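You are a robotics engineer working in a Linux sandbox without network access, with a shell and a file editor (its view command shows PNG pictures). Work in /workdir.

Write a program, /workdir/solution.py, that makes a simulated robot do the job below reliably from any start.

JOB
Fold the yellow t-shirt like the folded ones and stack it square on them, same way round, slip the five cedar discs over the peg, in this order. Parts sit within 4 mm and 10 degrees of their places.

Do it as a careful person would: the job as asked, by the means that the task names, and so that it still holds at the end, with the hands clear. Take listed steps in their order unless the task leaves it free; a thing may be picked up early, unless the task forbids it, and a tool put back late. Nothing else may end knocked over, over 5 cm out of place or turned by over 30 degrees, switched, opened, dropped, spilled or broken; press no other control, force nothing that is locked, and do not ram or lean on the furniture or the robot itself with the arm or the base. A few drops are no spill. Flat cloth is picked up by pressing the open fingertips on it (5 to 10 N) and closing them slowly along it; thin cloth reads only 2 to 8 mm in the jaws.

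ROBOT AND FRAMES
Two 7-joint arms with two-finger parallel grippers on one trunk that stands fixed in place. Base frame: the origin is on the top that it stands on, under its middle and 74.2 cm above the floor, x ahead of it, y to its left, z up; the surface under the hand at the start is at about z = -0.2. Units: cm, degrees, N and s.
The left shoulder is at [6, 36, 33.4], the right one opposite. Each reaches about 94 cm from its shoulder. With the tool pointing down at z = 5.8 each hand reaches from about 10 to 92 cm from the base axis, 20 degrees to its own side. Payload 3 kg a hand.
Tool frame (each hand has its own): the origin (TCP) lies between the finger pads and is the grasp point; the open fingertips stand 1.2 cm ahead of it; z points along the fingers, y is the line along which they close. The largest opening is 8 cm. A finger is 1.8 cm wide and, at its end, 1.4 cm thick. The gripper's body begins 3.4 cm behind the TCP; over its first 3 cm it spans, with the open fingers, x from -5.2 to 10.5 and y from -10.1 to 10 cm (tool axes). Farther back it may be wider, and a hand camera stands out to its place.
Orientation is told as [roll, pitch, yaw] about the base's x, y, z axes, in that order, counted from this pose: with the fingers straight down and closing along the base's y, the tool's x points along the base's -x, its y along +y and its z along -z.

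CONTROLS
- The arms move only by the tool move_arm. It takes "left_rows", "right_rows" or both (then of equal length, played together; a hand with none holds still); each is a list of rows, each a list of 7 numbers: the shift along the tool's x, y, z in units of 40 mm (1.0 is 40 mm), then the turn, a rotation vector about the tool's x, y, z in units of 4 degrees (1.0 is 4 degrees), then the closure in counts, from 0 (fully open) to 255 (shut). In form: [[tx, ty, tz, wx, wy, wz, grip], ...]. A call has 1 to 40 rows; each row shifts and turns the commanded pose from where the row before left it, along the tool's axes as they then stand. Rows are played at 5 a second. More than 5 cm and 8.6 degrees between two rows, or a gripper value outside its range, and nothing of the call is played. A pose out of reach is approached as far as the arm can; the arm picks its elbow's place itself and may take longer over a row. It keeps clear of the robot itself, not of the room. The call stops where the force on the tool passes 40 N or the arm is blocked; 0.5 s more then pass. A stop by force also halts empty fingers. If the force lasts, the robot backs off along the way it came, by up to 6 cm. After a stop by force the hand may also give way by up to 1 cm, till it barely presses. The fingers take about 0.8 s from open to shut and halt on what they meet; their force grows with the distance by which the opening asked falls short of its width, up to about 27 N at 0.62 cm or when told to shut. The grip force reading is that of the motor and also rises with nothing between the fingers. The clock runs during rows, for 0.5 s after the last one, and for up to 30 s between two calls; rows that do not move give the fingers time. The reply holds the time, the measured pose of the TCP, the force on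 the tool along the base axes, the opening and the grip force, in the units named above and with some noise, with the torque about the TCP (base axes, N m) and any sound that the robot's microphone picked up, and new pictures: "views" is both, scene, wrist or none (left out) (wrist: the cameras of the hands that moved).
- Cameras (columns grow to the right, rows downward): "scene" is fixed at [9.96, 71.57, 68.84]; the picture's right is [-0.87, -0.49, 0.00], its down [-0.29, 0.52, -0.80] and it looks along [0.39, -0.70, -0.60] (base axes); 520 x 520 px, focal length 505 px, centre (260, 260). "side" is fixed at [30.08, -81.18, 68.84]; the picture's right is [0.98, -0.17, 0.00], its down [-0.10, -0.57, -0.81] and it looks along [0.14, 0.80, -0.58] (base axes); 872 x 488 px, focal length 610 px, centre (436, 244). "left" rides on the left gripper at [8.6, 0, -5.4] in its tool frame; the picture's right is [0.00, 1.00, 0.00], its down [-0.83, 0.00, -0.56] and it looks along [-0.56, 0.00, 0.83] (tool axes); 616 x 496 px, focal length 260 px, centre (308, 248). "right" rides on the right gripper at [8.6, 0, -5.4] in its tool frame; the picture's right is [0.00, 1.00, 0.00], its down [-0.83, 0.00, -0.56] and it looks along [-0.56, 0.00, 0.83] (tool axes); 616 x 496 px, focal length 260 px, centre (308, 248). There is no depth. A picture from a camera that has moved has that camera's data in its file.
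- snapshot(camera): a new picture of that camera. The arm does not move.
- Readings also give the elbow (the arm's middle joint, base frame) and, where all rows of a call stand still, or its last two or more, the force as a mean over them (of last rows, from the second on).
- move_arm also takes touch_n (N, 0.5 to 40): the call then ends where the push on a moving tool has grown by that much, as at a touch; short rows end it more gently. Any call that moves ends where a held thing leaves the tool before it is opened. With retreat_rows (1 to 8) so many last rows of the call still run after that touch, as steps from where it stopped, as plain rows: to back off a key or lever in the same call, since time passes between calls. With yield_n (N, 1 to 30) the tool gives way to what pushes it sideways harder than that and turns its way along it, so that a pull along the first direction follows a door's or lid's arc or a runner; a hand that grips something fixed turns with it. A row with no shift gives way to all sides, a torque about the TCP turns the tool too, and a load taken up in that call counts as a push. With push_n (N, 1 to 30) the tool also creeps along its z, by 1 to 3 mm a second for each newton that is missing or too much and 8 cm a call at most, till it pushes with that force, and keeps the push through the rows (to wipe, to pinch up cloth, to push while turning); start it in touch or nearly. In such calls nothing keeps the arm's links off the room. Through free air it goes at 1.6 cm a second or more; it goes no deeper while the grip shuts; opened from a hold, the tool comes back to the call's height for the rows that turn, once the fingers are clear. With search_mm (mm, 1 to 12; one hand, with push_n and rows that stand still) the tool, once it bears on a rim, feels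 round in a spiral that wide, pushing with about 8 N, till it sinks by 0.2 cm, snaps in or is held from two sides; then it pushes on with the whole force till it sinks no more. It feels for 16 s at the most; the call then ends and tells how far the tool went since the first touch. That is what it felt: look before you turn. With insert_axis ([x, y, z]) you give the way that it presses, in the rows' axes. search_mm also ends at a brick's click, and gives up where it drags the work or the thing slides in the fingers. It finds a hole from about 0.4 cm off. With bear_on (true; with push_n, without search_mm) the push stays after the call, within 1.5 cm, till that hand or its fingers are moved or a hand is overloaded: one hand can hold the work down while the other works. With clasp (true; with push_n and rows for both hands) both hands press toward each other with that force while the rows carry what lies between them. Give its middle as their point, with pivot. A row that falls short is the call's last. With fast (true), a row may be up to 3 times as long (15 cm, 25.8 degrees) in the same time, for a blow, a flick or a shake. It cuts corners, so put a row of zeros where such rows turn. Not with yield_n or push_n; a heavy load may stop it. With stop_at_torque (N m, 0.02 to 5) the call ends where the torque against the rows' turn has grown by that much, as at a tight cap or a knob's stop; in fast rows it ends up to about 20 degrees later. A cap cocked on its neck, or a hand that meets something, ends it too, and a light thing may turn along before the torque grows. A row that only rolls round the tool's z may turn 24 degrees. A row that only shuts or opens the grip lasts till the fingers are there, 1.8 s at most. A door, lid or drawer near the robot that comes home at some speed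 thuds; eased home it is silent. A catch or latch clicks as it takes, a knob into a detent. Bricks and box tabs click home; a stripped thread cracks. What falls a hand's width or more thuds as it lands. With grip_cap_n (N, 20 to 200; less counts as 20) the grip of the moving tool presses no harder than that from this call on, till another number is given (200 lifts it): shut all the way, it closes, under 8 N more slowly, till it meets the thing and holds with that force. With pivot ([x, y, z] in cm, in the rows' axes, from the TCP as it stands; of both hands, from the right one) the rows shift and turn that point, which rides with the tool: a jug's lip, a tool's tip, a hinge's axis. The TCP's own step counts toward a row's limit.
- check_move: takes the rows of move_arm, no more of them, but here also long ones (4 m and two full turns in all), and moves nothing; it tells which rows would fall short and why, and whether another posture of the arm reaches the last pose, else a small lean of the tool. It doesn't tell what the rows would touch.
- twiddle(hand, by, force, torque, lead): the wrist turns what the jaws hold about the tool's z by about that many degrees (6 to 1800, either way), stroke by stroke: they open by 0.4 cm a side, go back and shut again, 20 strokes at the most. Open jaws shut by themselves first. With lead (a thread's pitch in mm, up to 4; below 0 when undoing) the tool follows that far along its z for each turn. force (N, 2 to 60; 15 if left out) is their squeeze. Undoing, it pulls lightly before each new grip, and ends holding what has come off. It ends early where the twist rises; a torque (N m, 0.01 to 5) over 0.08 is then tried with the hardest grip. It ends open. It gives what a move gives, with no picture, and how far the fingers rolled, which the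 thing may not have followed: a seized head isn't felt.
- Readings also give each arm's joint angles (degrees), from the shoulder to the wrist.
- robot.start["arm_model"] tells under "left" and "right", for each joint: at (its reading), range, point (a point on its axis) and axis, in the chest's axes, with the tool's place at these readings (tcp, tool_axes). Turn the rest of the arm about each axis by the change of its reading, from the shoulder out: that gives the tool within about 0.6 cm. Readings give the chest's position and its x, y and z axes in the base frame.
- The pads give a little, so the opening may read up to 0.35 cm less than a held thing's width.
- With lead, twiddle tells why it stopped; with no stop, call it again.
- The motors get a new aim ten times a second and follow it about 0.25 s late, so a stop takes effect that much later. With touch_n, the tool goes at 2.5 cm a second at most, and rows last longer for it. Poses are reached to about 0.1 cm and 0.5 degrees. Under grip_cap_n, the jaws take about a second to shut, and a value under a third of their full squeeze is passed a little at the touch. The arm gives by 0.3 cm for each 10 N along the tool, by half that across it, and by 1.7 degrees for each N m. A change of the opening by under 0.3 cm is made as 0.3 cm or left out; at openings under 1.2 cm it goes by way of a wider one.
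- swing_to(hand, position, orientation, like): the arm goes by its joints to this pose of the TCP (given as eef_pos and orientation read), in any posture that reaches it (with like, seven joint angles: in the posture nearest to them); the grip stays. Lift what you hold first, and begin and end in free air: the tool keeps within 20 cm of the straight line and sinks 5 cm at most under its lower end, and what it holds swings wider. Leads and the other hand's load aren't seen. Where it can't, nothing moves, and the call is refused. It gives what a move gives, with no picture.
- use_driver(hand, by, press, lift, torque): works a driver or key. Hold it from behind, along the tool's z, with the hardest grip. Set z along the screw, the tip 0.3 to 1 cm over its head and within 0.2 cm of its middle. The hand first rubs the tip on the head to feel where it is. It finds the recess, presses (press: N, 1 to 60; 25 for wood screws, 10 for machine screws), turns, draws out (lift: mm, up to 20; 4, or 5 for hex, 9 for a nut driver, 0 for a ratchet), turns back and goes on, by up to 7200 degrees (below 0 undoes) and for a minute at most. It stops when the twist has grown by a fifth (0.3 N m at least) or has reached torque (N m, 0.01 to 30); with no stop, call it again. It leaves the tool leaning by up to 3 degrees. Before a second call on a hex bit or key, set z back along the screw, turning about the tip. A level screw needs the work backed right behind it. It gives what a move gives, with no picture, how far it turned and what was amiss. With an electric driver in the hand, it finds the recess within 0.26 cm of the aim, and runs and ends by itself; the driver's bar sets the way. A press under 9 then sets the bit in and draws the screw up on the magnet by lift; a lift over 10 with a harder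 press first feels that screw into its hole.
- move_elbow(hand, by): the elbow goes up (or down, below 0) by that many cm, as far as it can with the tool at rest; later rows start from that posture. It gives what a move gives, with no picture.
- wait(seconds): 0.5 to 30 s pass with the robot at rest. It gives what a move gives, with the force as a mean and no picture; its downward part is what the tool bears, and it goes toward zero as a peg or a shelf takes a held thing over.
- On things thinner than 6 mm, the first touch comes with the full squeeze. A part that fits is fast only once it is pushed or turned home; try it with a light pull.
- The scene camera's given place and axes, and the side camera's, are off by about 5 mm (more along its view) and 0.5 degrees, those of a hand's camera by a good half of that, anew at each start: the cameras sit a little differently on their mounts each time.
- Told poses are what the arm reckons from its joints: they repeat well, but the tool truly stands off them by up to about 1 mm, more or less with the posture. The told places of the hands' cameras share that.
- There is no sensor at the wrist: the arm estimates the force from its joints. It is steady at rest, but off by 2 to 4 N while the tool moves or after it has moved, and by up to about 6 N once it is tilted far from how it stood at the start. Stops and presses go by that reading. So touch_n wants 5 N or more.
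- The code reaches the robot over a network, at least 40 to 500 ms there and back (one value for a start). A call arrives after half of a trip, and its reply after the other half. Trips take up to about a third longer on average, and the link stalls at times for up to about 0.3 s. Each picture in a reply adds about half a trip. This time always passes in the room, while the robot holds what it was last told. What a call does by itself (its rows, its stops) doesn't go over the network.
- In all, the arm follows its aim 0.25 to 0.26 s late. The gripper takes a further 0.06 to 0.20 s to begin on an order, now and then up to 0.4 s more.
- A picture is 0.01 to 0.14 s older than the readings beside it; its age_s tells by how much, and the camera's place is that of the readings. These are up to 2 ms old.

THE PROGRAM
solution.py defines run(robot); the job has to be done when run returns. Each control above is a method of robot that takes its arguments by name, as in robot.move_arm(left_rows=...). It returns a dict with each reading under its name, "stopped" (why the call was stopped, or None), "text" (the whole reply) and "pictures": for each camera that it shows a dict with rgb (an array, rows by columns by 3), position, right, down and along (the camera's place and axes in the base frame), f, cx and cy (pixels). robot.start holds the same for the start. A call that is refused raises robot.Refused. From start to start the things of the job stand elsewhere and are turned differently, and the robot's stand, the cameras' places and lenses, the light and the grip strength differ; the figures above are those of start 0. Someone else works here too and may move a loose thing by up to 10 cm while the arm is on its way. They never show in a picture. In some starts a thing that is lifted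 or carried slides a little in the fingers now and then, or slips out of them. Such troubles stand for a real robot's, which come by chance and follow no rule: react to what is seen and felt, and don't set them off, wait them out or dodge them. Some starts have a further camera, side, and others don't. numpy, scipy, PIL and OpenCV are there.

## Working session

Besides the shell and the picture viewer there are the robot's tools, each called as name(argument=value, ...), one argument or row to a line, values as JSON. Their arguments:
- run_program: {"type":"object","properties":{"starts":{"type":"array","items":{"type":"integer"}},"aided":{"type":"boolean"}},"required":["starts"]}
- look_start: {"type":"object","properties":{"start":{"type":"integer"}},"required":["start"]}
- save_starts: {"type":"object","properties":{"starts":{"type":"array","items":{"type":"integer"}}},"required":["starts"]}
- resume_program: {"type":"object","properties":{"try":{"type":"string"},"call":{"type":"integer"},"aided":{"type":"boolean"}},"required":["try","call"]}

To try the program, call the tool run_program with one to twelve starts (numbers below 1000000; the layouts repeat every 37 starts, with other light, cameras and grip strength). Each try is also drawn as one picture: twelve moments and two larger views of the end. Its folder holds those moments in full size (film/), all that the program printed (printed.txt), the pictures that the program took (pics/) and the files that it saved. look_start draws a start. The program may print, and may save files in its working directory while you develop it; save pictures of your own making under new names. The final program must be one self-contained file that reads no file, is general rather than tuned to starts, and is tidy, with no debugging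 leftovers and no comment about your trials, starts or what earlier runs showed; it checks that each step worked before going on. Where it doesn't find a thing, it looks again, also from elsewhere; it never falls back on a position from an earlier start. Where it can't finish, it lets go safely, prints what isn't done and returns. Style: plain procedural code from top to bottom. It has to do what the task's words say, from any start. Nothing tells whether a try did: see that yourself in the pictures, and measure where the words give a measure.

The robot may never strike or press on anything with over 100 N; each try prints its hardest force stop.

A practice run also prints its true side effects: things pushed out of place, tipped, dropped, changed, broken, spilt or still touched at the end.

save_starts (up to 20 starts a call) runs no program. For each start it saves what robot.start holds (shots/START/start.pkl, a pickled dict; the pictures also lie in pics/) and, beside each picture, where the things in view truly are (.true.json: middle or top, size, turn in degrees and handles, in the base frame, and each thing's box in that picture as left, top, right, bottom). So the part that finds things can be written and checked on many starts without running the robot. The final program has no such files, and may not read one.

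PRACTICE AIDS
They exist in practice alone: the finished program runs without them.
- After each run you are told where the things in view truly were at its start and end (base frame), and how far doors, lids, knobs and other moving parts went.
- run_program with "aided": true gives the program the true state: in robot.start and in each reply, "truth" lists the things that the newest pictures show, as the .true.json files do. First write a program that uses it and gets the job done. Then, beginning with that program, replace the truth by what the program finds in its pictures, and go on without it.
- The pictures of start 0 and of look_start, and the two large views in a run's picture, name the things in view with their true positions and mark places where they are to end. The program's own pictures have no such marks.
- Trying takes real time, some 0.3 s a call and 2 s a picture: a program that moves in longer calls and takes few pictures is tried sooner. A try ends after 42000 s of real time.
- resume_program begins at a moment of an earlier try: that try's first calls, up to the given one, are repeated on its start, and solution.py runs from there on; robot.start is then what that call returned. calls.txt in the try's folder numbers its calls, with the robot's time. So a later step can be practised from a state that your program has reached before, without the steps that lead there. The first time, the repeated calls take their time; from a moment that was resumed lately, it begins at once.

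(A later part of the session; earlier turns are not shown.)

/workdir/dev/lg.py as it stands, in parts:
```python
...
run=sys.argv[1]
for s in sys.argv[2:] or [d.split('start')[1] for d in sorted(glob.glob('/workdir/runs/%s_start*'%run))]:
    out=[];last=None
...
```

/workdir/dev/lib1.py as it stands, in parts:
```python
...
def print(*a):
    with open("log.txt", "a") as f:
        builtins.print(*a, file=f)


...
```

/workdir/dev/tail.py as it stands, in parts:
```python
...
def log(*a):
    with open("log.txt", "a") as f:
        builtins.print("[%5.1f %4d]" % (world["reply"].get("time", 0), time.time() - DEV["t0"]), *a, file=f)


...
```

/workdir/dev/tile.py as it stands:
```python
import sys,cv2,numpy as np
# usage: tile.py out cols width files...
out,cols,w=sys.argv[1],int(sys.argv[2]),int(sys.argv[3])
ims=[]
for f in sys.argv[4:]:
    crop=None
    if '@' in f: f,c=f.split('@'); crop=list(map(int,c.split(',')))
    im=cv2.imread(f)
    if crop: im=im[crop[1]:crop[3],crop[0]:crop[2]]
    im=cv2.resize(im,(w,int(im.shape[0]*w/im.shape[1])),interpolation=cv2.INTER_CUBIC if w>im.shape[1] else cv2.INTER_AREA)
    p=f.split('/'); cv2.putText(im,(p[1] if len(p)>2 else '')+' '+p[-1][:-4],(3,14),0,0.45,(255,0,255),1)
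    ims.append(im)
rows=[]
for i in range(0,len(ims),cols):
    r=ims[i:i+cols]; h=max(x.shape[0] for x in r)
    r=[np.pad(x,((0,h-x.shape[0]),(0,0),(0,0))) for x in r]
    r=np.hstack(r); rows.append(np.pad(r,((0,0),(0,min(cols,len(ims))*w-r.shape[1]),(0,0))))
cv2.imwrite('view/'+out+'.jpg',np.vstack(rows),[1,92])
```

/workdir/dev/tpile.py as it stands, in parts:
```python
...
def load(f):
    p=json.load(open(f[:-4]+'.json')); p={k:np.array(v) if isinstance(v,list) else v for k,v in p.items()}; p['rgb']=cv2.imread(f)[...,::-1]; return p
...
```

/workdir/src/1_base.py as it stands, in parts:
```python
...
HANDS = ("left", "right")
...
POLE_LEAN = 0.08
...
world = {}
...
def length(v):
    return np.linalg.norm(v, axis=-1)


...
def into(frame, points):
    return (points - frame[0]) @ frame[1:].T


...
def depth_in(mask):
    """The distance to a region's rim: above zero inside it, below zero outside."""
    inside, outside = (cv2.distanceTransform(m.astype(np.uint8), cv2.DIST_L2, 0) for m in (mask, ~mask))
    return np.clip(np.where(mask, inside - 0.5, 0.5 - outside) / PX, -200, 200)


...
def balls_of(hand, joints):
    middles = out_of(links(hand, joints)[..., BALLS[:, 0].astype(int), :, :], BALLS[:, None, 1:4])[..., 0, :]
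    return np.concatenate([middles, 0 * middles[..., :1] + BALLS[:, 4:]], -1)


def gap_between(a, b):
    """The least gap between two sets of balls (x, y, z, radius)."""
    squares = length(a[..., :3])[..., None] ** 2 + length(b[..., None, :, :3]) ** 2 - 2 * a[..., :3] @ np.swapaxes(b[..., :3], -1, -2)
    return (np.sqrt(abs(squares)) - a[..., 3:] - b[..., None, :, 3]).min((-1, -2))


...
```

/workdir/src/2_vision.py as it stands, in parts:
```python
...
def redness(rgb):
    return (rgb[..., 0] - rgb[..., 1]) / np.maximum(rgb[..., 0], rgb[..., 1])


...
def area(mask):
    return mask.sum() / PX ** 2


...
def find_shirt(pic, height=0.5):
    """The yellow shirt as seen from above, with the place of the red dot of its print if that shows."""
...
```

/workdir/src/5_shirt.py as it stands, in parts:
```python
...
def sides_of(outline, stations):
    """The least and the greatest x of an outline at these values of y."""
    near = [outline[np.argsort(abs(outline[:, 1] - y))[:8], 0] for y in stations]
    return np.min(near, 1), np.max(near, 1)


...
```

View /workdir/view/a.jpg

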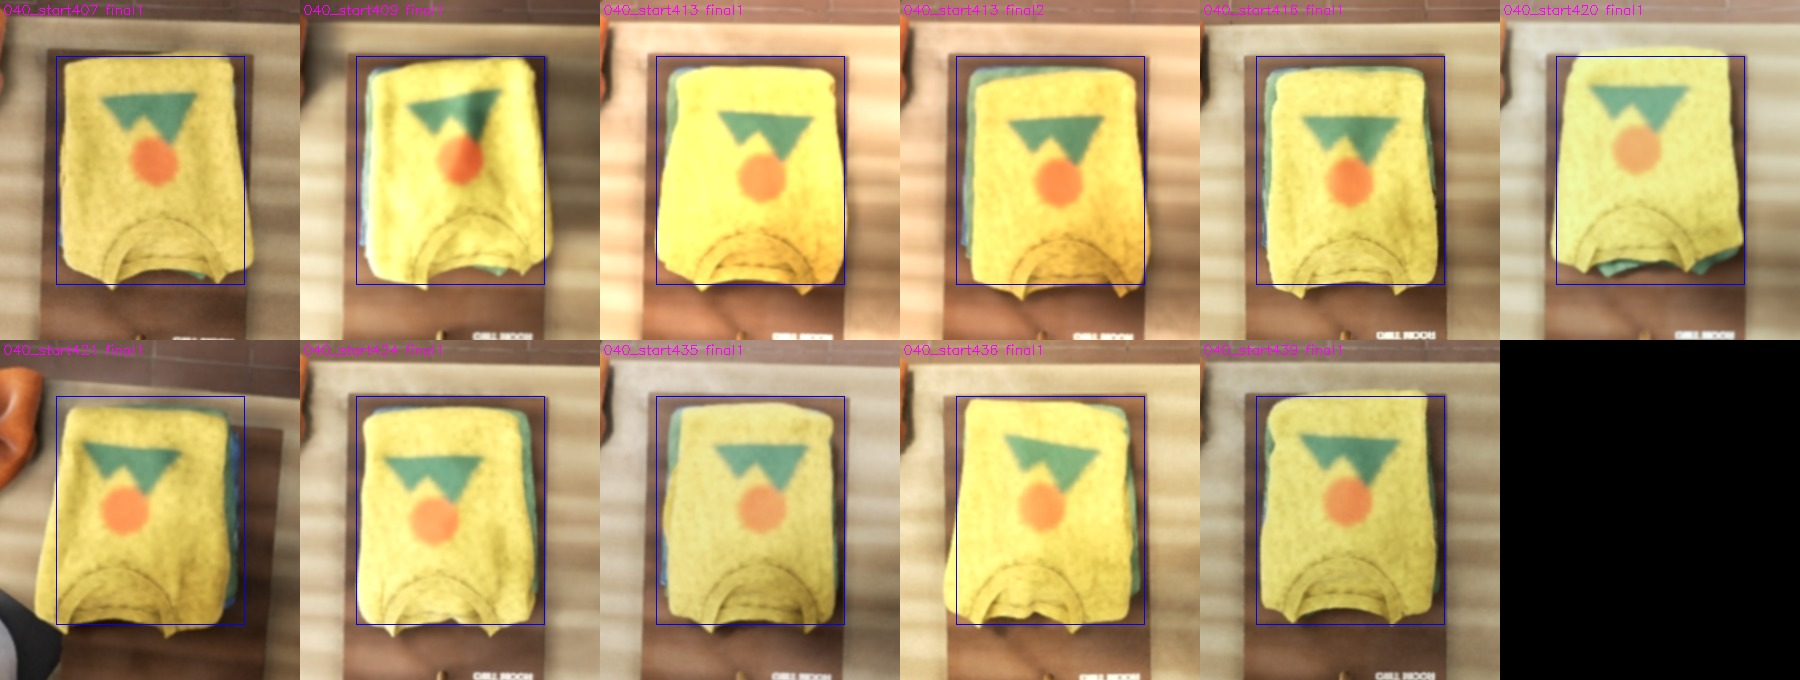

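```bash
cd /workdir && grep -n "closed\|MOVE\|stretched" runs/040_start428/log.txt | cut -d']' -f2- | cut -c1-110 | sed -n '10,60p' | tr -s ' ' | sed 's/\[\[.*//' | paste -sd' ' | sed 's/MOVE/\n/g'; cat dev/zoom.py | head -30; python3 dev/tile.py a 4 470 runs/040_start428/o{06,08,10,11,13,15,21,29}.png
```

```text
 stretched to 39.2 of 39.6   
 crease-1R cost 28 (96>75) run 30 Rlim1.0@10 [0, 15, 15, 14, 0, 2, 0, 0, -3, 15, 21, 18, 3, 3, 0, 0]  closed [0.38, 0.43]  stretched to 40.3 of 40.3   
 fold cost 1 (75>75) run -14 [-8, 9, 16, 15, 3, -3, 2, 1, 14, 11, 7, 15, 6, -5, -8, 3]  closed [0.39, 0.0]  closed [0.37, 0.34]  
 sleeves+1L cost 5 (78>105) run -33 Ltip0.9@14 [1, 15, 15, 15, 0, -1, -4, -2, 0, 15, 15, 15, 0, 0, 0, 0]  closed [0.24, 0.38]  stretched to 45.5 of 51.7   
 crease-1R cost 54 (101>75) run 30 Rlim0.6@10 [0, 15, 15, 15, 0, 1, 0, 0, -6, 15, 20, 19, 3, 4, 0, 0]  closed [0.33, 0.38]  stretched to 39.2 of 39.3   
 edge+1R cost 6 (69>106) run -41 [1, 13, 15, 13, -1, 0, 0, 0, 40, 20, 15, 14, 0, 0, 38, 0]  closed [0.3, 0.2]  stretched to 39.1 of 39.2   
 crease-1R cost 47 (112>75) run 31 Rlim0.6@10 [0, 15, 15, 15, 0, 0, 0, 0, -4, 15, 19, 18, 6, 1, 0, 0]  closed [0.22, 0.29]  closed [0.25, 0.37]  
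 crease-1R cost 53 (110>74) run 31 Llim1.3@16 Rlim0.7@10 [0, 15, 15, 15, 0, 0, 0, 0, -9, 14, 22, 18, 7,   closed [0.29, 0.45]  stretched to 39.0 of 38.9   
 edge+1R cost 1 (69>107) run -41 [6, 13, 15, 13, -1, -1, -3, -1, 23, 20, 15, 13, 0, -1, 21, -2]  closed [0.26, 0.21]  stretched to 39.3 of 39.5   
 crease-1R cost 21 (114>75) run 31 Rlim1.3@10 [0, 11, 15, 14, -1, 0, 0, 0, -3, 14, 22, 15, 6, 0, 0, 0]  closed [0.23, 0.35]  closed [0.25, 0.36]  
 crease-1R cost 60 (112>91) run 36 Ltip0.9@14 [-2, 11, 16, 9, -1, 3, 0, 0, 0, 14, 15, 14, 0, 0, 0, 0]  closed [0.25, 0.44]  closed [0.25, 0.44]  
 crease-1R cost 23 (111>74) run 30 Rlim0.9@10 [0, 14, 15, 15, 0, 0, 0, 0, -15, 14, 22, 17, 6, 2, 0, 0]  closed [0.25, 0.42]  closed [0.26, 0.45]  
 crease-1R cost 19 (109>75) run 30 Rlim1.2@10 [0, 15, 15, 15, 0, 0, 0, 0, -14, 13, 24, 18, 3, 1, 0, 0]  closed [0.26, 0.77]  closed [0.29, 0.51]  stretched to 37.8 of 39.5   
 edge+1R cost 0 (73>108) run -41 [7, 15, 15, 14, 1, 0, -8, -5, 11, 19, 14, 17, -1, -1, 1, -2]  closed [0.23, 0.25]  stretched to 39.4 of 39.4   
 crease-1R cost 31 (115>74) run 30 Rlim1.3@10 [0, 13, 15, 15, 0, 1, 0, 0, -3, 15, 23, 16, 6, 1, 0, 0]  closed [0.24, 0.35]  closed [0.25, 0.39]  
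 crease-1R cost 18 (113>75) run 30 Rlim1.2@10 [0, 15, 15, 15, 0, 0, 0, 0, -6, 15, 22, 17, 6, 1, 0, 0]  closed [0.26, 0.66]  closed [0.25, 0.4]  
 crease-1R cost 19 (111>75) run 30 Rlim1.1@10 [0, 15, 15, 15, 0, 0, 0, 0, -7, 15, 22, 17, 7, 1, 0, 0]  closed [0.26, 0.4]  closed [0.27, 0.45]  
 crease-1R cost 21 (111>74) run 30 Rlim1.1@10 [0, 15, 15, 15, 0, 0, 0, 0, -11, 14, 22, 17, 7, 1, 0, 0]
# zoom.py out cols run:start:n ...  -> rectified views (8 px/cm) around the shirt
import sys,pickle,glob,numpy as np,cv2
exec(''.join(open(f).read() for f in sorted(glob.glob('/workdir/src/*.py'))))
ims=[]
for a in sys.argv[3:]:
    run,s,ns=a.split(':')
    d=glob.glob('/workdir/runs/%s_start%s*'%(run,s))[0]
    world.update(pickle.load(open(d+'/world.pkl','rb')))
    for n in ns.split(','):
        pic,t=pickle.load(open(d+'/o%02d.pkl'%int(n),'rb'))
        c=np.array(t['own_corners']); neck=np.array(t['neck'])
        mid=np.array(t['centre'][:2]); ang=heading(neck[:2]-c[:2,:2].mean(0))
        h=0.5 if t['centre'][2]-world['table_z']<3.5 else 6
        if h>1: ang=heading(-world['pile']['frame'][1])
        f=frame_at(mid,ang); S=8
        g=out_of(f,np.stack(np.meshgrid(np.arange(26,-26,-1/S),np.arange(24,-24,-1/S),indexing='ij'),-1))
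        im=np.clip(seen_at(pic,np.dstack([g,np.full(g.shape[:2],world['table_z']+h)]))[0],0,255).astype('uint8')[...,::-1].copy()
        for p,col in zip(list(c)+[neck],[(0,0,255)]*2+[(0,160,0)]*2+[(0,0,0)]):
            q=into(f,p[:2]); cv2.circle(im,(int((24-q[1])*S),int((26-q[0])*S)),3,col,-1)
        cv2.putText(im,'%s o%s'%(s,n),(3,14),0,.5,(255,0,0),1)
        ims.append(im)
k=int(sys.argv[2])
while len(ims)%k: ims.append(0*ims[0])
cv2.imwrite('/workdir/view/%s.jpg'%sys.argv[1],np.vstack([np.hstack(ims[i:i+k]) for i in range(0,len(ims),k)]),[1,90])
```

View /workdir/view/a.jpg

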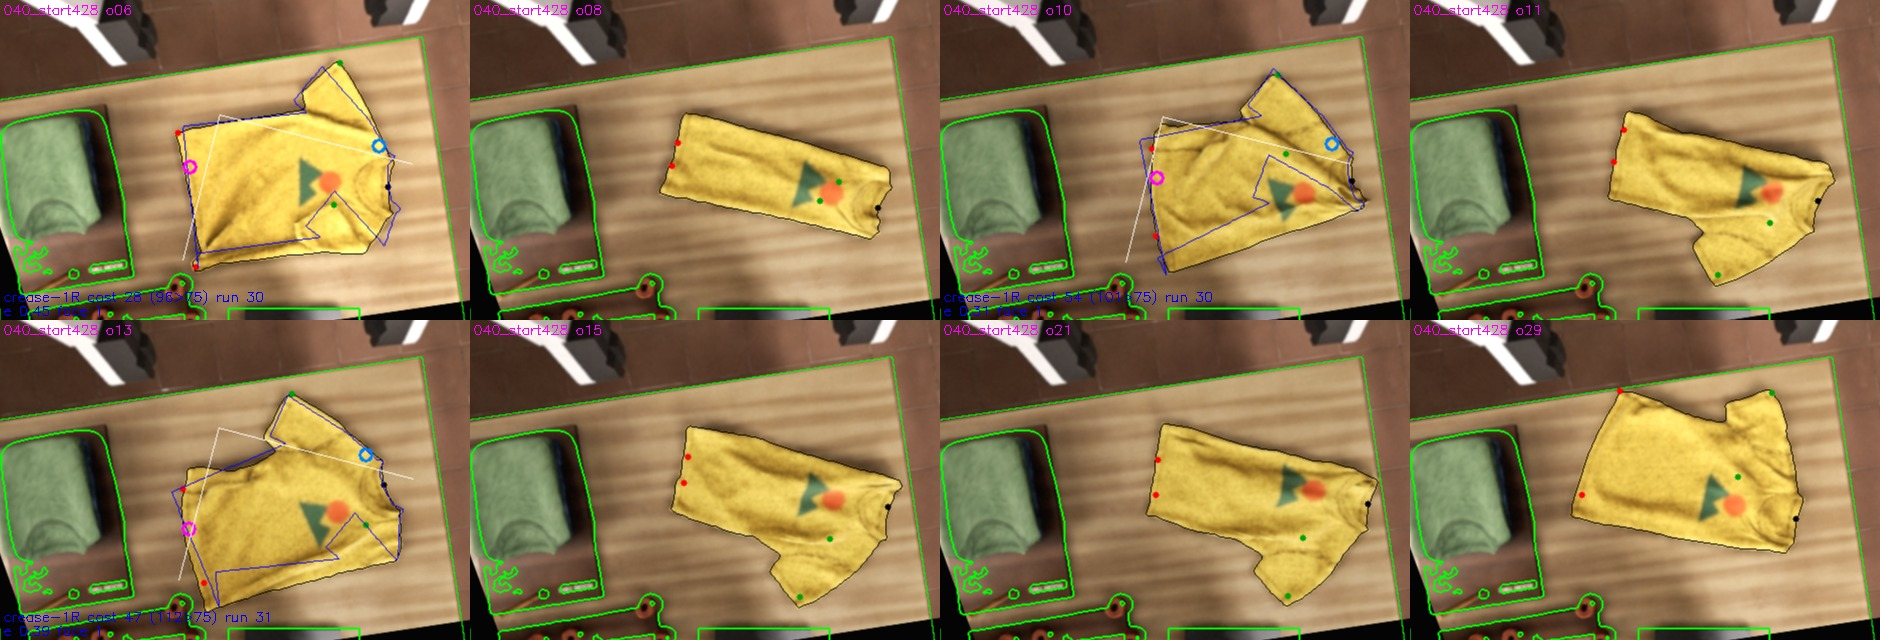

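```bash
cd /workdir && cat > dev/blk.py <<'EOF'
# blocked rows / refusals with the model's clearances
import sys,re,glob,numpy as np
exec(''.join(open(f).read() for f in sorted(glob.glob('/workdir/src/*.py'))))
for d in sorted(glob.glob('/workdir/runs/%s_start*'%sys.argv[1])):
    prev='';seen=set()
    for l in open(d+'/log.txt'):
        t=l[1:7]; l=l.split('] ',1)[-1].strip()
        m=re.search(r"(\w+) hand short: row (\d+) \(row \d+: (.*?); short by ([\d.]+) cm and ([\d.]+)",l)
        if m and '[[' in l:
            J=np.array(eval(l[l.rindex('[['):]),float); B={h:balls_of(h,j) for h,j in zip(HANDS,J)}; b=B[m[1]]; x,y,z,r=b.T
            key=tuple((b[-1,:3]/4).round())
            if key in seen: continue
            seen.add(key)
            pole=np.hypot(x+POLE_LEAN*z,y)-r-np.interp(z,(6,14),(5,3))
            o=B[HANDS[m[1]=='left']]; G=length(b[:,None,:3]-o[:,:3])-b[:,3:]-o[:,3]; i,j=np.unravel_index(G.argmin(),G.shape)
            print(d[-3:],t,prev[:14].ljust(14),m[1][0],'row',m[2],m[3][-12:],'gap',re.search(r'\] (\[[\d., ]+\]) \[\[',l)[1],'tcp',b[-1,:3].round().astype(int),'pole %.1f@%d z%.0f'%(pole.min(),pole.argmin(),z[pole.argmin()]),'self %.1f'%gap_between(b[:8],b[13:]),'arms %.1f@%d,%d'%(G.min(),i,j),J[HANDS.index(m[1])].astype(int))
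        if not l.startswith(('GO F','remark','swung')): prev=l
EOF
python3 dev/blk.py 040
```

```text
407 264.4  stretched to 3 l row 4 robot's body gap [2.83, 2.81] tcp [  7 -20   9] pole 5.0@12 z48 self 25.1 arms 4.1@24,0 [ 73  28  16 124 -43  30  53]
409 382.2  stretched to 3 l row 2 he other arm gap [2.84, 2.77] tcp [ 19 -22  16] pole 6.9@12 z52 self 24.3 arms 2.1@18,4 [ 91  21 -13 124 -28  27  25]
409 583.3  stretched to 3 l row 3 robot's body gap [2.81, 2.81] tcp [ 20 -18   7] pole 5.8@10 z57 self 24.8 arms 3.6@21,0 [ 91  29 -14 125 -41  26  87]
409 1479.3 REFUSED [17.6, r row 4 he other arm gap [8.0, 7.97] tcp [19 13 19] pole 1.9@14 z44 self 19.1 arms 0.8@17,7 [ 75  10   6 130 -32  52 -53]
413 135.5  stretched to 4 l row 3 robot's body gap [2.81, 2.79] tcp [ 13 -22   7] pole 4.1@11 z53 self 24.6 arms 3.8@21,0 [ 91  30  -9 125 -38  16  30]
416 483.8  stretched to 4 l row 4 robot's body gap [2.79, 2.79] tcp [ 18 -24   9] pole 4.0@11 z53 self 24.1 arms 2.6@21,0 [ 96  32 -18 123 -21  12  19]
416 572.5  stretched to 3 l row 2 he other arm gap [2.85, 2.79] tcp [ 16 -24  16] pole 16.9@21 z22 self 25.2 arms 3.4@18,4 [ 29  34  51 118 -24  37 -67]
416 687.2  REFUSED [32.0, l row 6 he other arm gap [8.0, 7.94] tcp [ 31 -37  18] pole 21.6@3 z33 self 31.8 arms 3.7@15,14 [ 34  71  70  73 -85  77  90]
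416 1093.5 REFUSED [7.6,  r row 4 robot's body gap [5.58, 8.0] tcp [ 8 -6 18] pole -3.7@15 z39 self 16.7 arms 10.0@17,8 [ 82  -5   3 150   1  70   0]
420 462.4  pinch True [(' l row 29 robot's body gap [2.77, 2.81] tcp [32 19 11] pole 22.6@0 z5 self 3.7 arms 6.5@24,24 [-83  20  94 174 -33   6 -43]
420 774.0  REFUSED [7.8,  r row 4 he other arm gap [7.98, 7.98] tcp [11 16 18] pole -0.7@14 z46 self 20.6 arms 1.3@17,7 [ 81   9   3 133  -1  38 -41]
420 828.7  REFUSED [3.3,  l row 3 robot's body gap [7.98, 7.98] tcp [ 6 13 18] pole -4.8@17 z37 self 11.9 arms 17.5@17,8 [ 98 -19   0 164 -14  69 -14]
420 862.9  REFUSED [7.8,  l row 4 robot's body gap [7.98, 7.98] tcp [ 9  7 18] pole -1.4@21 z22 self 17.9 arms 10.3@17,7 [ 83   0   2 146  -3  78  -3]
421 143.8  pinch True [(' r row 12 is stretched gap [0.38, 0.42] tcp [ 82 -15  33] pole 21.1@4 z33 self 29.4 arms 25.7@9,21 [   9   60   12   28    2   90 -124]
421 370.8  pinch True [(' l row 15 robot's body gap [2.75, 2.75] tcp [30 32 12] pole 22.6@0 z5 self 4.2 arms 5.0@24,24 [-121   35  110  174  -46   44  -17]
421 395.8  REFUSED [31.0, r row 5 he other arm gap [8.0, 8.0] tcp [31 14 39] pole 10.8@14 z57 self 20.6 arms 3.1@23,21 [  73   -8   -7  126  -22   44 -131]
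421 402.5  REFUSED [29.2, r row 3 he other arm gap [8.0, 8.0] tcp [31 13 26] pole 14.2@14 z52 self 22.7 arms 4.1@21,21 [ 65   7  -2 123   0  50 -63]
421 446.8  REFUSED [31.1, r row 5 he other arm gap [8.0, 8.0] tcp [32 14 39] pole 11.3@14 z57 self 20.4 arms 2.7@23,21 [  72   -8   -7  127  -22   43 -132]
421 569.3  REFUSED [29.2, r row 1 he other arm gap [8.0, 8.0] tcp [31 14 27] pole 14.1@14 z53 self 22.8 arms 3.2@21,21 [ 67   6  -4 123   1  50 -64]
424 569.8  MOVE fold cost l row 4 he other arm gap [6.95, 6.95] tcp [ 53 -13   8] pole 21.5@3 z33 self 30.3 arms 5.5@24,24 [ -6  74  66  90 -58  63 -76]
431 136.9  stretched to 4 l row 10 robot's body gap [0.31, 0.4] tcp [ 16 -21   7] pole 6.0@10 z56 self 25.5 arms 2.2@21,0 [ 86  30  -7 124 -54  19  62]
431 449.4  stretched to 4 l row 1 he other arm gap [2.76, 2.76] tcp [ 18 -24  13] pole 5.7@11 z56 self 24.1 arms 1.3@18,4 [ 91  26 -12 122 -18  20   1]
431 671.2  REFUSED [30.0, l row 6 he other arm gap [8.0, 8.0] tcp [ 30 -37  18] pole 21.6@3 z33 self 31.7 arms 3.1@15,14 [ 34  68  68  76 -83  75  91]
431 732.5  stretched to 4 l row 2 he other arm gap [2.79, 2.76] tcp [ 17 -25  15] pole 6.0@12 z51 self 23.9 arms 1.3@18,4 [ 90  23 -10 123 -18  20  -5]
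431 947.3  REFUSED [28.1, l row 5 he other arm gap [7.97, 8.0] tcp [ 30 -33  20] pole 21.0@10 z52 self 30.9 arms 2.0@15,14 [ 33  54  58  86 -70  68  97]
431 995.0  stretched to 4 l row 3 robot's body gap [2.82, 2.82] tcp [ 18 -25   8] pole 4.7@10 z55 self 24.7 arms 1.8@17,4 [ 86  34  -7 118 -16  16 -22]
431 1062.3 stretched to 3 l row 10 robot's body gap [0.28, 0.19] tcp [  6 -17  12] pole 3.2@23 z15 self 24.4 arms 6.9@15,4 [ 42  27  48 132 -68  37  78]
431 1064.1 stretched to 3 l row 1 robot's body gap [0.28, 0.22] tcp [  3 -17  10] pole 3.2@23 z13 self 25.4 arms 5.4@15,4 [ 30  48  66 128 -84  57  85]
431 1102.4 REFUSED [8.2,  l row 5 robot's body gap [7.97, 8.0] tcp [10 -8 19] pole 2.8@23 z24 self 17.4 arms 6.9@21,4 [ 73  -3  12 148  -3  34  85]
431 1159.4 REFUSED [8.2,  l row 5 robot's body gap [7.97, 8.0] tcp [ 9 -8 18] pole 2.1@23 z24 self 17.0 arms 7.2@21,4 [132  -3 -46 148  -8  34  89]
436 121.4  stretched to 4 l row 11 robot's body gap [0.35, 0.35] tcp [  1 -20   3] pole 2.5@12 z44 self 26.3 arms 4.4@22,0 [ 76  38  20 116 -39  40  49]
436 177.2  stretched to 5 l row 8 robot's body gap [0.22, 0.32] tcp [10 -8 12] pole -0.8@23 z16 self 20.5 arms 13.8@21,1 [ 59   9  26 147 -51  28  78]
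436 200.0  fit 1.15 face  r row 4 robot's body gap [8.0, 3.3] tcp [ 8 -3  6] pole 1.3@24 z6 self 11.2 arms 21.7@17,3 [ 84   9   1 166  -5   5 -47]
436 374.2  stretched to 5 l row 10 robot's body gap [0.26, 0.42] tcp [ 8 -9  8] pole 1.1@21 z13 self 22.5 arms 6.9@17,4 [ 38  27  48 138 -49  41  19]
```

```bash
cd /workdir && grep -h -A7 "MOVE fold cost \(14\|48\)" runs/040_start431/log.txt | cut -c1-250; grep -h -A3 "MOVE fold cost 1[1-4]" runs/040_start4{13,16,35}/log.txt | grep -v "closed\|pinch" | cut -c1-200; grep -h REFUSED runs/040_*/log.txt | sed 's/.*\] //' | sort | uniq -c;  grep -h -A4 "MOVE fold cost 0 (33" runs/040_start424/log.txt | cut -c1-420
```

```text
[654.0 2687]  MOVE fold cost 14 (163>76) run 21 arms0.5@4 [-13, 20, 21, 15, 6, 0, -4, -1, 9, 20, 19, 14, -4, -1, 3, -3]
[654.0 2688]    REFUSED [30.0, -38.2, 17.0] [-0.0, -20.0, -16.4] it found no way there; nothing moved
[654.0 2691]    swung r [12, 0, -12, 0, 0, 0, 0]  
[661.1 2691]    REFUSED [30.0, -38.2, 17.0] [-0.0, -20.0, -16.4] it found no way there; nothing moved
[662.6 2692]    REFUSED [30.0, -38.2, 17.0] [-0.0, -20.0, -16.4] it found no way there; nothing moved
[671.2 2697]    remark: ['left hand short: row 6 (row 6: the arm would meet the other arm; short by 1.8 cm and 0.0 degrees)'] [8.0, 8.0] [[34, 68, 68, 76, -83, 75, 91], [-8, 1, -2, 142, 2, 58, -176]]
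[671.2 2697]    GO FAILED {'left': ([30.0, -38.2, 17.0, -16.4, -19.2, 5.7], [30.4, -36.4, 17.4, -16.5, -19.0, 5.5], -3.3, [27.1, 12.8, 42.7])}
[671.2 2697]    SWING FAILED left [30.0, -38.2, 17.0, -16.4, -19.2, 5.7] -3.3 None
--
[930.3 3412]  MOVE fold cost 48 (168>76) run 21 Lpole1.0@0 arms0.0@4 [-15, 20, 10, 15, -5, 0, -1, 0, -8, 20, 12, 15, 5, 0, 1, -1]
[930.3 3413]    REFUSED [28.1, -38.3, 17.0] [-0.0, -20.0, -11.6] it found no way there; nothing moved
[937.6 3417]    REFUSED [28.1, -38.3, 17.0] [-0.0, -20.0, -11.6] it found no way there; nothing moved
[939.1 3418]    REFUSED [28.1, -38.3, 17.0] [-0.0, -20.0, -11.6] it found no way there; nothing moved
[947.3 3422]    remark: ['left hand short: row 5 (row 5: the arm would meet the other arm; short by 0.9 cm and 0.0 degrees)', 'stopped in row 6 (left hand): the arm was blocked (arm near the other arm)'] [7.97, 8.0] [[33, 54, 58, 86, -70, 68, 97], [-
[947.3 3422]    GO FAILED {'left': ([28.1, -38.3, 17.0, -11.6, -19.6, 4.0], [29.5, -32.8, 18.2, -11.5, -19.2, 3.5], -5.3, [25.8, 14.7, 48.2])}
[947.3 3422]    SWING FAILED left [28.1, -38.3, 17.0, -11.6, -19.6, 4.0] -5.3 stopped in row 6 (left hand): the arm was blocked (arm near the other arm); the commanded pose is now the measured one
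[947.3 3422]    give_up_hold False
[334.2 1507]  MOVE fold cost 11 (171>87) run 20 Lpole1.3@0 arms0.7@4 [-26, 20, 31, 16, 13, 1, -1, -1, 22, 20, 25, 13, -5, 1, -1, -1]
[334.2 1507]    REFUSED [34.5, -35.6, 16.6] [0.0, -20.0, -8.9] it found no way there; nothing moved
[340.9 1511]    REFUSED [34.5, -35.6, 16.6] [0.0, -20.0, -8.9] it found no way there; nothing moved
[342.3 1512]    REFUSED [34.5, -35.6, 16.6] [0.0, -20.0, -8.9] it found no way there; nothing moved
--
[813.4 3496]  MOVE fold cost 13 (169>87) run 20 arms0.6@4 [-23, 20, 17, 15, 6, 2, 0, 0, 6, 20, 21, 16, -6, 0, 0, 0]
[813.4 3497]    REFUSED [34.0, -37.2, 16.6] [0.0, -20.0, -10.4] it found no way there; nothing moved
[820.5 3500]    REFUSED [34.0, -37.2, 16.6] [0.0, -20.0, -10.4] it found no way there; nothing moved
[822.0 3501]    REFUSED [34.0, -37.2, 16.6] [0.0, -20.0, -10.4] it found no way there; nothing moved
--
[670.8 2813]  MOVE fold cost 12 (164>84) run 20 arms0.8@4 [-19, 20, 41, 20, 8, 4, 0, 0, 16, 20, 26, 15, 7, 1, 0, 0]
[670.8 2814]    REFUSED [32.0, -37.8, 16.7] [0.0, -20.0, -15.4] it found no way there; nothing moved
[670.8 2817]    swung r [9, 0, -9, 0, 1, 0, -1]  
[677.7 2817]    REFUSED [32.0, -37.8, 16.7] [0.0, -20.0, -15.4] it found no way there; nothing moved
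--
[354.0 1519]  MOVE fold cost 14 (168>80) run 20 arms0.5@4 [-25, 20, 37, 17, -7, 1, 0, 0, 30, 20, 29, 15, -2, 2, 0, 0]
[354.0 1520]    REFUSED [35.7, -35.7, 16.6] [-0.0, -20.0, -11.6] it found no way there; nothing moved
[360.4 1523]    REFUSED [35.7, -35.7, 16.6] [-0.0, -20.0, -11.6] it found no way there; nothing moved
[361.7 1524]    REFUSED [35.7, -35.7, 16.6] [-0.0, -20.0, -11.6] it found no way there; nothing moved
    154 it found no way there; nothing moved
[560.2 2737]  MOVE fold cost 0 (33>79) run 20  [0, 15, 15, 15, 0, 0, 0, 0, 1, 14, 15, 15, 0, 0, 0, 0]
[569.8 2743]    remark: ['left hand short: row 4 (row 4: the arm would meet the other arm; short by 2.2 cm and 0.0 degrees)'] [6.95, 6.95] [[-6, 74, 66, 90, -58, 63, -76], [4, 22, 27, 156, 37, -14, -43]]
[569.8 2743]    GO FAILED {'left': ([51.8, -13.5, 4.2, -146.6, 12.5, 8.2], [52.3, -13.2, 6.4, -146.6, 12.4, 8.1], 10.2, [37.9, 31.7, 38.6]), 'right': ([43.4, -19.0, 4.2, 33.4, -12.0, -7.9], [43.4, -18.9, 4.2, 33.6, -12.0, -8.1], 7.2, [24.4, -31.0, 59.9])}
[569.8 2743]    pinch False [('left', 6.95, 0.1, 7.0, 1.8), ('right', 6.95, 0.1, 4.8, -0.4)]
[572.0 2744]    give_up_hold False
```

```bash
cd /workdir && python3 dev/tile.py a 4 470 runs/040_start436/o{03,04,05,10}.png runs/040_start421/o{07,08,09}.png runs/040_start431/o{08,09,22,23,25}.png
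```

```text
(no output)
```

View /workdir/view/a.jpg

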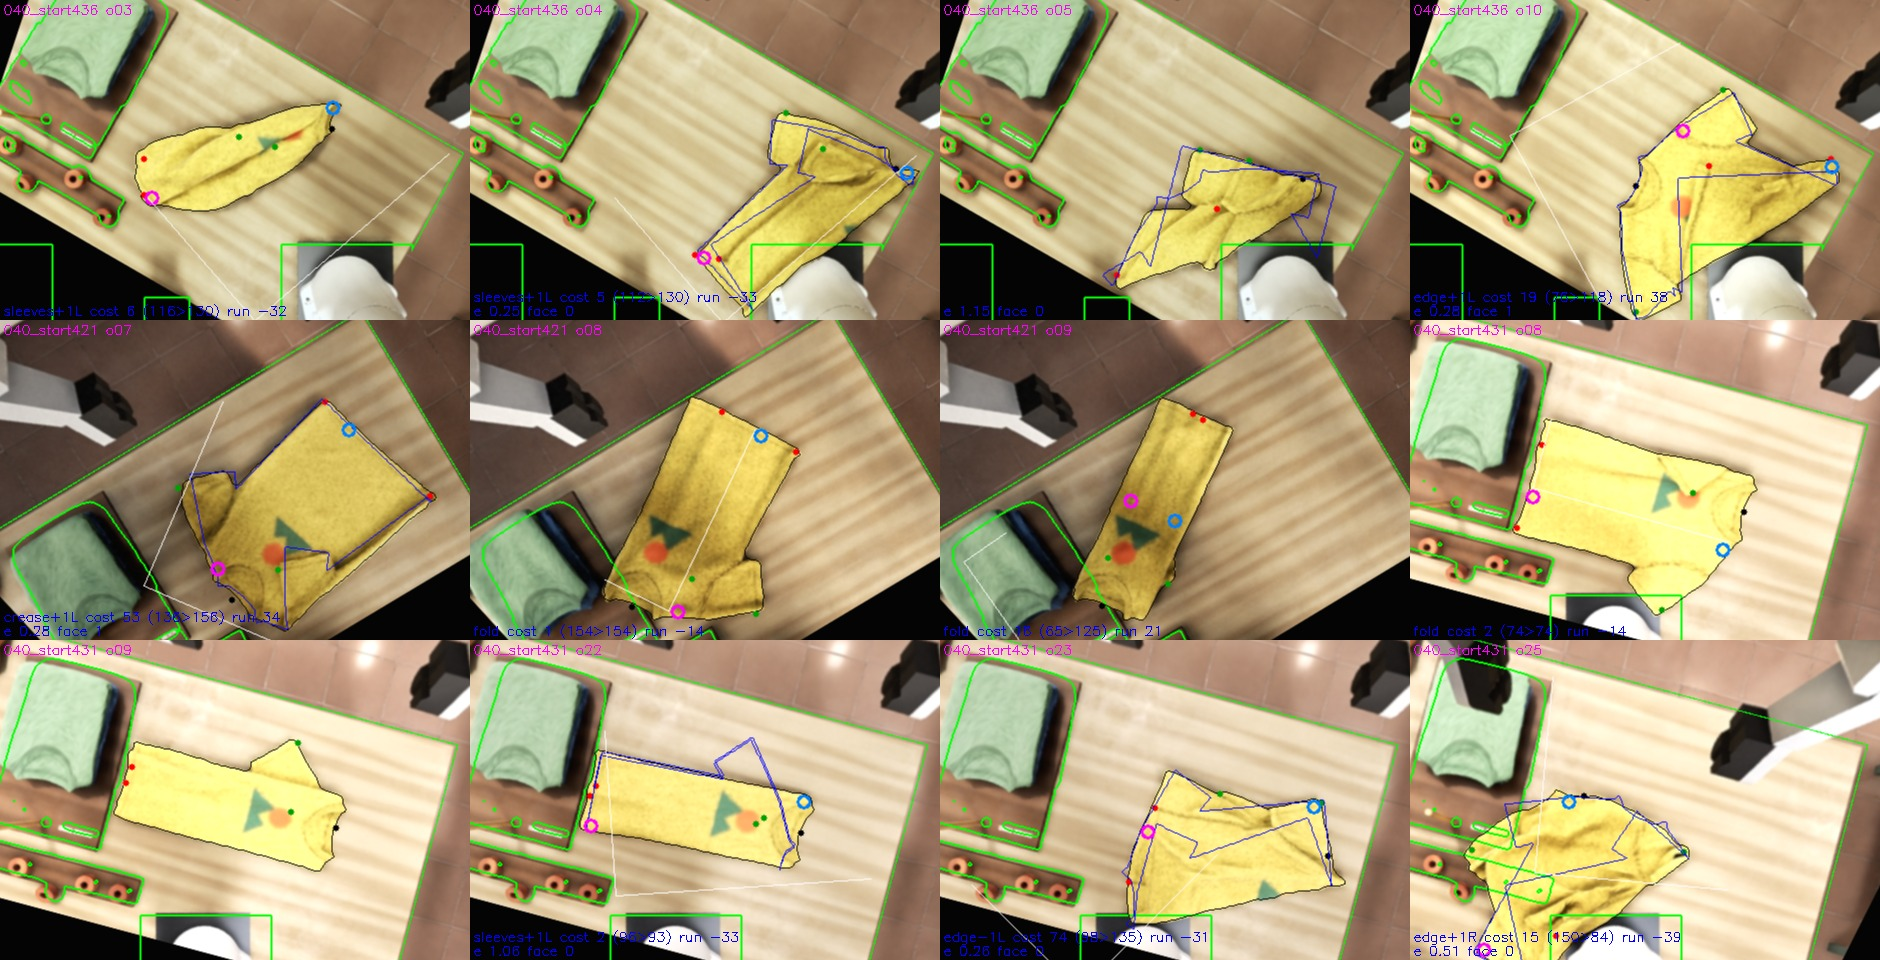

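```bash
cd /workdir && cat > /tmp/t4.py <<'EOF'
import sys,pickle,glob,numpy as np,cv2
exec(''.join(open(f).read() for f in sorted(glob.glob('/workdir/src/*.py'))))
d='runs/040_start413'; world.update(pickle.load(open(d+'/world.pkl','rb')))
for n in (9,21):
    pic,t=pickle.load(open(d+'/o%02d.pkl'%n,'rb'))
    shirt,pile=find_shirt(pic,6.3),world['pile']
    outline = into(pile["frame"], shirt["outline"])
    sides = np.array(sides_of(outline[:, ::-1], np.linspace(-7, 9, 9)))
    green = (-redness(shirt["rgb"]) > pile["level"]) & (shirt["rgb"][..., 1] > np.maximum(40, shirt["rgb"][..., 2]))
    print(sides.round(1),pile['level'],area(green & ~shirt["mask"] & (depth_in(pile["mask"]) > -5))/22,into(pile["frame"], shirt["dot"]))
EOF
python3 /tmp/t4.py; grep -h -B2 -A3 "force on the tool" runs/040_*/log.txt | cut -d']' -f2- | cut -c1-200 | grep -v "look o\|fit \|^--"
```

```text
[[-9.3 -9.5 -9.5 -9.4 -9.3 -8.8 -8.6 -8.3 -8. ]
 [ 9.2  9.   8.9  8.8  8.4  8.3  7.6  7.4  7.4]] -0.034593973 0.28 [-8.70357898 -4.65662803]
[[-9.7 -9.6 -9.5 -9.4 -9.2 -8.7 -8.6 -8.2 -7.9]
 [ 7.9  7.9  7.8  7.9  7.8  7.7  7.7  7.7  6.8]] -0.034593973 0.8090909090909091 [-1.21029464 -0.8745776 ]
    remark: ['stopped in row 4 (right hand): the force on the tool passed its limit at 40 N (the readings are from after the stop)'] [7.97, 2.51] [[14, -24, 0, 142, 0, 62, -46], [45, 16, -5, 162, -57,
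    closed [2.51]
    pinch True [('right', 0.39, 39.0, 1.4, 0.8)]
    trail_out None
  MOVE edge-1L cost 5 (52>105) run -40 Llim1.3@2 [3, 20, 8, 12, -5, -3, 50, -6, 26, 7, 13, 16, -6, -1, 2, 1]
    remark: ['stopped in row 6 (right hand): the force on the tool passed its limit at 40 N (the readings are from after the stop)'] [0.76, 0.44] [[49, 79, 8, 43, 2, 41, -29], [-58, 22, 18, 157, 10, 3
    closed [0.76, 0.44]
    pinch True [('left', 0.3, 31.1, 1.6, 3.6), ('right', 0.43, 10.5, 1.3, 2.2)]
    stretched to 36.8 of 39.2 [[0.2, -3.0, 1.4], [-1.0, 3.0, 0.1]]
  MOVE edge-1R cost 14 (86>89) run 37 Rtip0.9@14 [0, 11, 15, 12, 2, 0, 6, 4, 8, 16, 17, 15, 2, 0, 5, 1]
    remark: ['stopped in row 6 (right hand): the force on the tool passed its limit at 47 N (the readings are from after the stop)'] [0.86, 0.68] [[64, 42, 5, 114, 3, 14, -23], [-54, 16, 9, 162, 32, 1
    closed [0.86, 0.68]
    pinch True [('left', 0.25, 35.9, 1.7, 3.0), ('right', 0.27, 36.4, 1.6, 4.2)]
    stretched to 39.1 of 39.3 [[-0.1, -3.4, 0.0], [-3.4, 3.4, -1.4]]
  MOVE edge+1R cost 4 (101>90) run -41  [11, 9, 15, 12, 3, 0, -7, -2, 21, 17, 15, 20, -2, -3, -9, -8]
    remark: ['stopped in row 5 (right hand): the force on the tool passed its limit at 60 N (the readings are from after the stop)'] [1.69, 1.56] [[61, 34, 7, 132, -8, 5, -12], [-59, 18, 28, 164, 34, 
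    closed [1.69, 1.56]
    pinch True [('left', 0.25, 24.2, 1.6, 2.5), ('right', 0.19, 35.4, 1.6, 1.4)]
    stretched to 39.4 of 39.5 [[1.4, -1.2, 0.7], [-3.2, 1.0, -2.0]]
 plan_grasp ('right', [12.0, -9.4, 1.2, 120.0, -6.0, 10.4], 1.8)  
    discs [[12.0, -16.3], [13.0, -3.2], [12.5, -9.8], [13.5, 3.4]] err [0.5, 0.5, 0.5, 0.6]
    remark: ['stopped in row 13 (right hand): the force on the tool passed its limit at 48 N (the readings are from after the stop)'] [8.0, 5.57] []
    touch True z 2.15 [12.41, -9.67] [-2.6, -0.8, 1.2] 5.57
    lower 1.05 5.6 [12.4, -9.7, 1.9, 119.9, -6.0, 10.4]  
    touch True z 1.43 [38.03, -25.07] [-2.8, -0.7, 0.4] 3.55
  MOVE sleeves+1L cost 2 (60>89) run -33  [9, 1, 15, 13, 0, -3, 7, 2, 12, 18, 15, 15, 0, 0, 3, -1]
    remark: ['stopped in row 6 (right hand): the force on the tool passed its limit at 47 N (the readings are from after the stop)'] [0.5, 0.59] [[50, 52, 8, 88, -8, 40, -53], [-68, 16, 15, 162, 49, 1
    closed [0.5, 0.59]
    pinch True [('left', 0.37, 28.1, 1.7, 3.4), ('right', 0.28, 28.9, 1.6, 5.0)]
    stretched to 47.7 of 51.7 [[0.9, -3.8, -1.6], [1.2, 2.0, -1.7]]
  MOVE fold cost 2 (73>73) run -14  [-5, 2, 21, 2, -9, -5, 3, -3, 13, 16, 11, 20, -3, -3, 1, -6]
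    remark: ['stopped in row 10 (right hand): the force on the tool passed its limit at 50 N (the readings are from after the stop)'] [0.34, 0.31] [[63, 44, -3, 106, 8, 29, -52], [-59, 16, 16, 163, 45
    closed [0.34, 0.31]
    pinch True [('left', 0.34, 38.9, 1.6, 2.5), ('right', 0.31, 39.0, 1.6, 0.6)]
    fold_second_side 164.21855248177468
  MOVE fold cost 4 (74>74) run -14  [0, 6, 15, 8, 0, -2, 0, 0, 25, 19, 15, 20, 4, -4, 0, 0]
    remark: ['stopped in row 7 (right hand): the force on the tool passed its limit at 51 N (the readings are from after the stop)'] [1.3, 1.52] [[58, 41, 4, 111, 5, 23, -49], [-77, 15, 26, 165, 37, 1
    closed [1.3, 1.52]
    pinch True [('left', 0.34, 27.8, 1.6, 2.2), ('right', 0.56, 4.3, 1.6, 5.6)]
    fold_second_side 162.08908231136957
    closed [0.4, 0.28]
    pinch True [('left', 0.4, 27.6, 1.6, 7.4), ('right', 0.28, 28.2, 1.6, 4.5)]
    remark: ['stopped in row 1 (right hand): the force on the tool passed its limit at 50 N (the readings are from after the stop)'] [0.4, 0.28] [[36, 63, 31, 80, -34, 36, -17], [-58, 21, 10, 149, 26,
    GO FAILED {'left': ([20.3, -25.6, 42.1, -89.2, 11.6, 24.2], [41.3, -30.1, 1.8, -93.6, 0.5, 12.4], 0.3, [28.8, 14.0, 41.4]), 'right': ([12.0, -58.9, 42.1, 76.4, -3.5, -14.6], [32.4, -64.1, 1.7, 75.
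    give_up_hold False
```

```bash
cd /workdir && sed -n '/FINAL fault/,$p' runs/040_start435/log.txt | grep -v "find_peg\|discs \[\|lower\|plan_grasp\|True \[8.0, [358]" | cut -c1-200 | grep -v "touch.*z [12]\." | tail -42; grep -h "plan_grasp\|fetch_disc" runs/040_start420/log.txt | cut -c1-110
```

```text
[607.5 2163]    touch False z 9.76 [26.11, 1.01] [3.5, -1.6, 1.5] 3.55
[611.1 2167]    touch False z 6.98 [26.19, 1.06] [2.4, -0.8, 1.3] 3.55
[619.8 2176]    swung r [-13, 0, 13, 0, 1, 0, -1]  
[669.0 2221]    touch True z 10.98 [26.21, 1.06] [0.7, -0.5, 5.3] 3.53
[671.3 2228]    closed [3.53]
[672.5 2231]    touch True z 10.91 [26.2, 1.13] [1.0, 0.6, -0.5] 3.53
[677.4 2247]    remark: ['the right tool went since the first touch: [0.02, -0.13, -1.26]', 'stopped in row 8 (right hand): it sank and bears again, or is held from two sides'] [8.0, 3.51] [[-97, -39,
[677.4 2247]    closed [3.51]
[678.6 2251]    touch True z 9.57 [26.17, 0.97] [-0.3, -0.1, 1.1] 3.51
[679.8 2254]    touch True z 9.56 [26.17, 0.96] [-0.3, -0.1, 1.1] 3.51
[681.0 2258]    touch True z 9.55 [26.17, 0.96] [-0.3, 0.3, 1.1] 3.51
[694.0 2283]    swung r [-9, 0, 9, 0, 1, 0, -1]  
[707.9 2291] locate_peg True [26.03, 1.12, 9.23] {'centre': [40.2, -1.6, 4.4], 'yaw': 79.0, 'foot_top_z': [-0.4, 9.2]}
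[707.9 2291]    slip_over_peg False [8.0, 7.96]
[737.5 2317]    touch True z 10.93 [26.11, 1.11] [1.7, -0.9, -0.8] 3.46
[739.8 2323]    closed [3.46]
[741.0 2326]    touch True z 10.88 [26.1, 1.08] [1.7, -0.9, -0.7] 3.46
[746.5 2343]    remark: ['the right tool went since the first touch: [-0.01, 0.02, -3.86]', 'stopped in row 8 (right hand): it sank and bears again, or is held from two sides'] [8.0, 3.46] [[-97, -39,
[746.5 2343]    closed [3.46]
[754.0 2351]    swung r [-10, 0, 10, 0, 0, 0, 0]  
[764.1 2357] locate_peg True [25.98, 1.47, 9.23] {'centre': [40.2, -1.5, 4.4], 'yaw': 79.0, 'foot_top_z': [-0.4, 9.2]}
[815.8 2401]    touch True z 10.98 [25.98, 1.46] [1.9, 0.0, -0.4] 3.55
[818.0 2409]    closed [3.55]
[819.6 2414]    touch True z 10.60 [25.93, 1.52] [2.0, 1.8, -1.2] 3.53
[837.2 2557]    remark: ['the right tool went since the first touch: [0.1, -0.02, -0.08]'] [8.0, 3.51] []
[837.2 2557]    closed [3.51]
[838.5 2561]    touch True z 10.01 [26.06, 1.37] [2.1, 3.7, -0.2] 3.51
[839.9 2566]    touch True z 9.99 [26.02, 1.26] [1.4, 2.0, 0.0] 3.51
[841.2 2570]    touch True z 9.99 [26.02, 1.25] [1.1, 1.7, 0.0] 3.51
[854.0 2593]    swung r [-10, 0, 10, 0, 0, 0, 0]  
[867.7 2601] locate_peg True [26.04, 1.25, 9.23] {'centre': [40.2, -1.7, 4.4], 'yaw': 79.0, 'foot_top_z': [-0.4, 9.2]}
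[867.7 2601]    slip_over_peg False [8.0, 8.0]
[867.7 2604]    swung r [7, 0, -7, 0, 0, 0, 0]  
[874.2 2607]    swung r [-12, 0, 12, 0, 0, 0, 0]  
[884.1 2614] locate_peg True [26.02, 1.24, 9.23] {'centre': [40.2, -1.7, 4.4], 'yaw': 79.0, 'foot_top_z': [-0.4, 9.2]}
[912.4 2638]    touch True z 11.09 [26.01, 1.21] [0.6, -1.3, 4.6] 3.53
[914.7 2645]    closed [3.53]
[915.9 2648]    touch True z 11.09 [26.01, 1.23] [0.4, 0.2, 2.3] 3.53
[921.9 2668]    remark: ['the right tool went since the first touch: [0.02, -0.35, -2.4]', 'stopped in row 8 (right hand): it sank and bears again, or is held from two sides'] [8.0, 3.53] [[-97, -39, 
[921.9 2668]    closed [3.53]
[925.4 2674]    swung r [8, 0, -8, 0, 0, 0, 0]  
[939.7 2683] locate_peg True [25.97, 1.1, 9.23] {'centre': [40.2, -1.7, 4.4], 'yaw': 79.0, 'foot_top_z': [-0.4, 9.2]}
[502.5 2591] plan_grasp ('right', [14.9, -7.1, 0.8, 12.0, 0.0, 0.0], 2.0)  
[528.6 2617]    fetch_disc True [7.98, 5.59]
[567.4 2650] plan_grasp ('right', [10.9, -0.3, 0.8, 144.0, -0.0, 0.0], 1.6)  
[595.4 2680]    fetch_disc True [7.98, 5.62]
[631.5 2715] plan_grasp ('right', [7.9, 6.7, 0.8, 186.0, 11.9, 1.3], 1.1) 1 right hand would fall short: row 1
[661.0 2743]    fetch_disc True [7.98, 5.65]
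[698.3 2782] plan_grasp ('right', [10.2, 12.9, 0.8, -6.0, 11.9, -1.3], 1.0)  
[726.0 2807]    fetch_disc True [7.98, 5.62]
[765.1 2844] plan_grasp ('right', [7.8, 19.6, 0.8, 126.0, -0.0, 0.0], 0.5) 1 right hand would fall short: row 
[775.1 2850]    fetch_disc False [7.98, 7.98]
[796.1 2867] plan_grasp ('right', [7.9, 19.7, 0.8, 72.0, 0.0, 0.0], 0.4) 1 right hand would fall short: row 1,
[805.0 2872]    fetch_disc False [7.98, 7.98]
[817.4 2882] plan_grasp ('left', [7.8, 19.6, 0.8, -120.0, -17.5, -30.3], -0.2) 1 left hand would fall short: r
[828.7 2889]    fetch_disc False [7.98, 7.98]
[851.8 2905] plan_grasp ('left', [7.8, 19.6, 0.8, -90.0, -0.0, -44.0], -0.3) 1 left hand would fall short: row
[862.9 2912]    fetch_disc False [7.98, 7.98]
[893.7 2934] plan_grasp ('right', [7.8, 19.6, 0.8, -36.0, 28.3, -20.6], -0.2)  
[920.2 2961]    fetch_disc True [7.98, 5.63]
```

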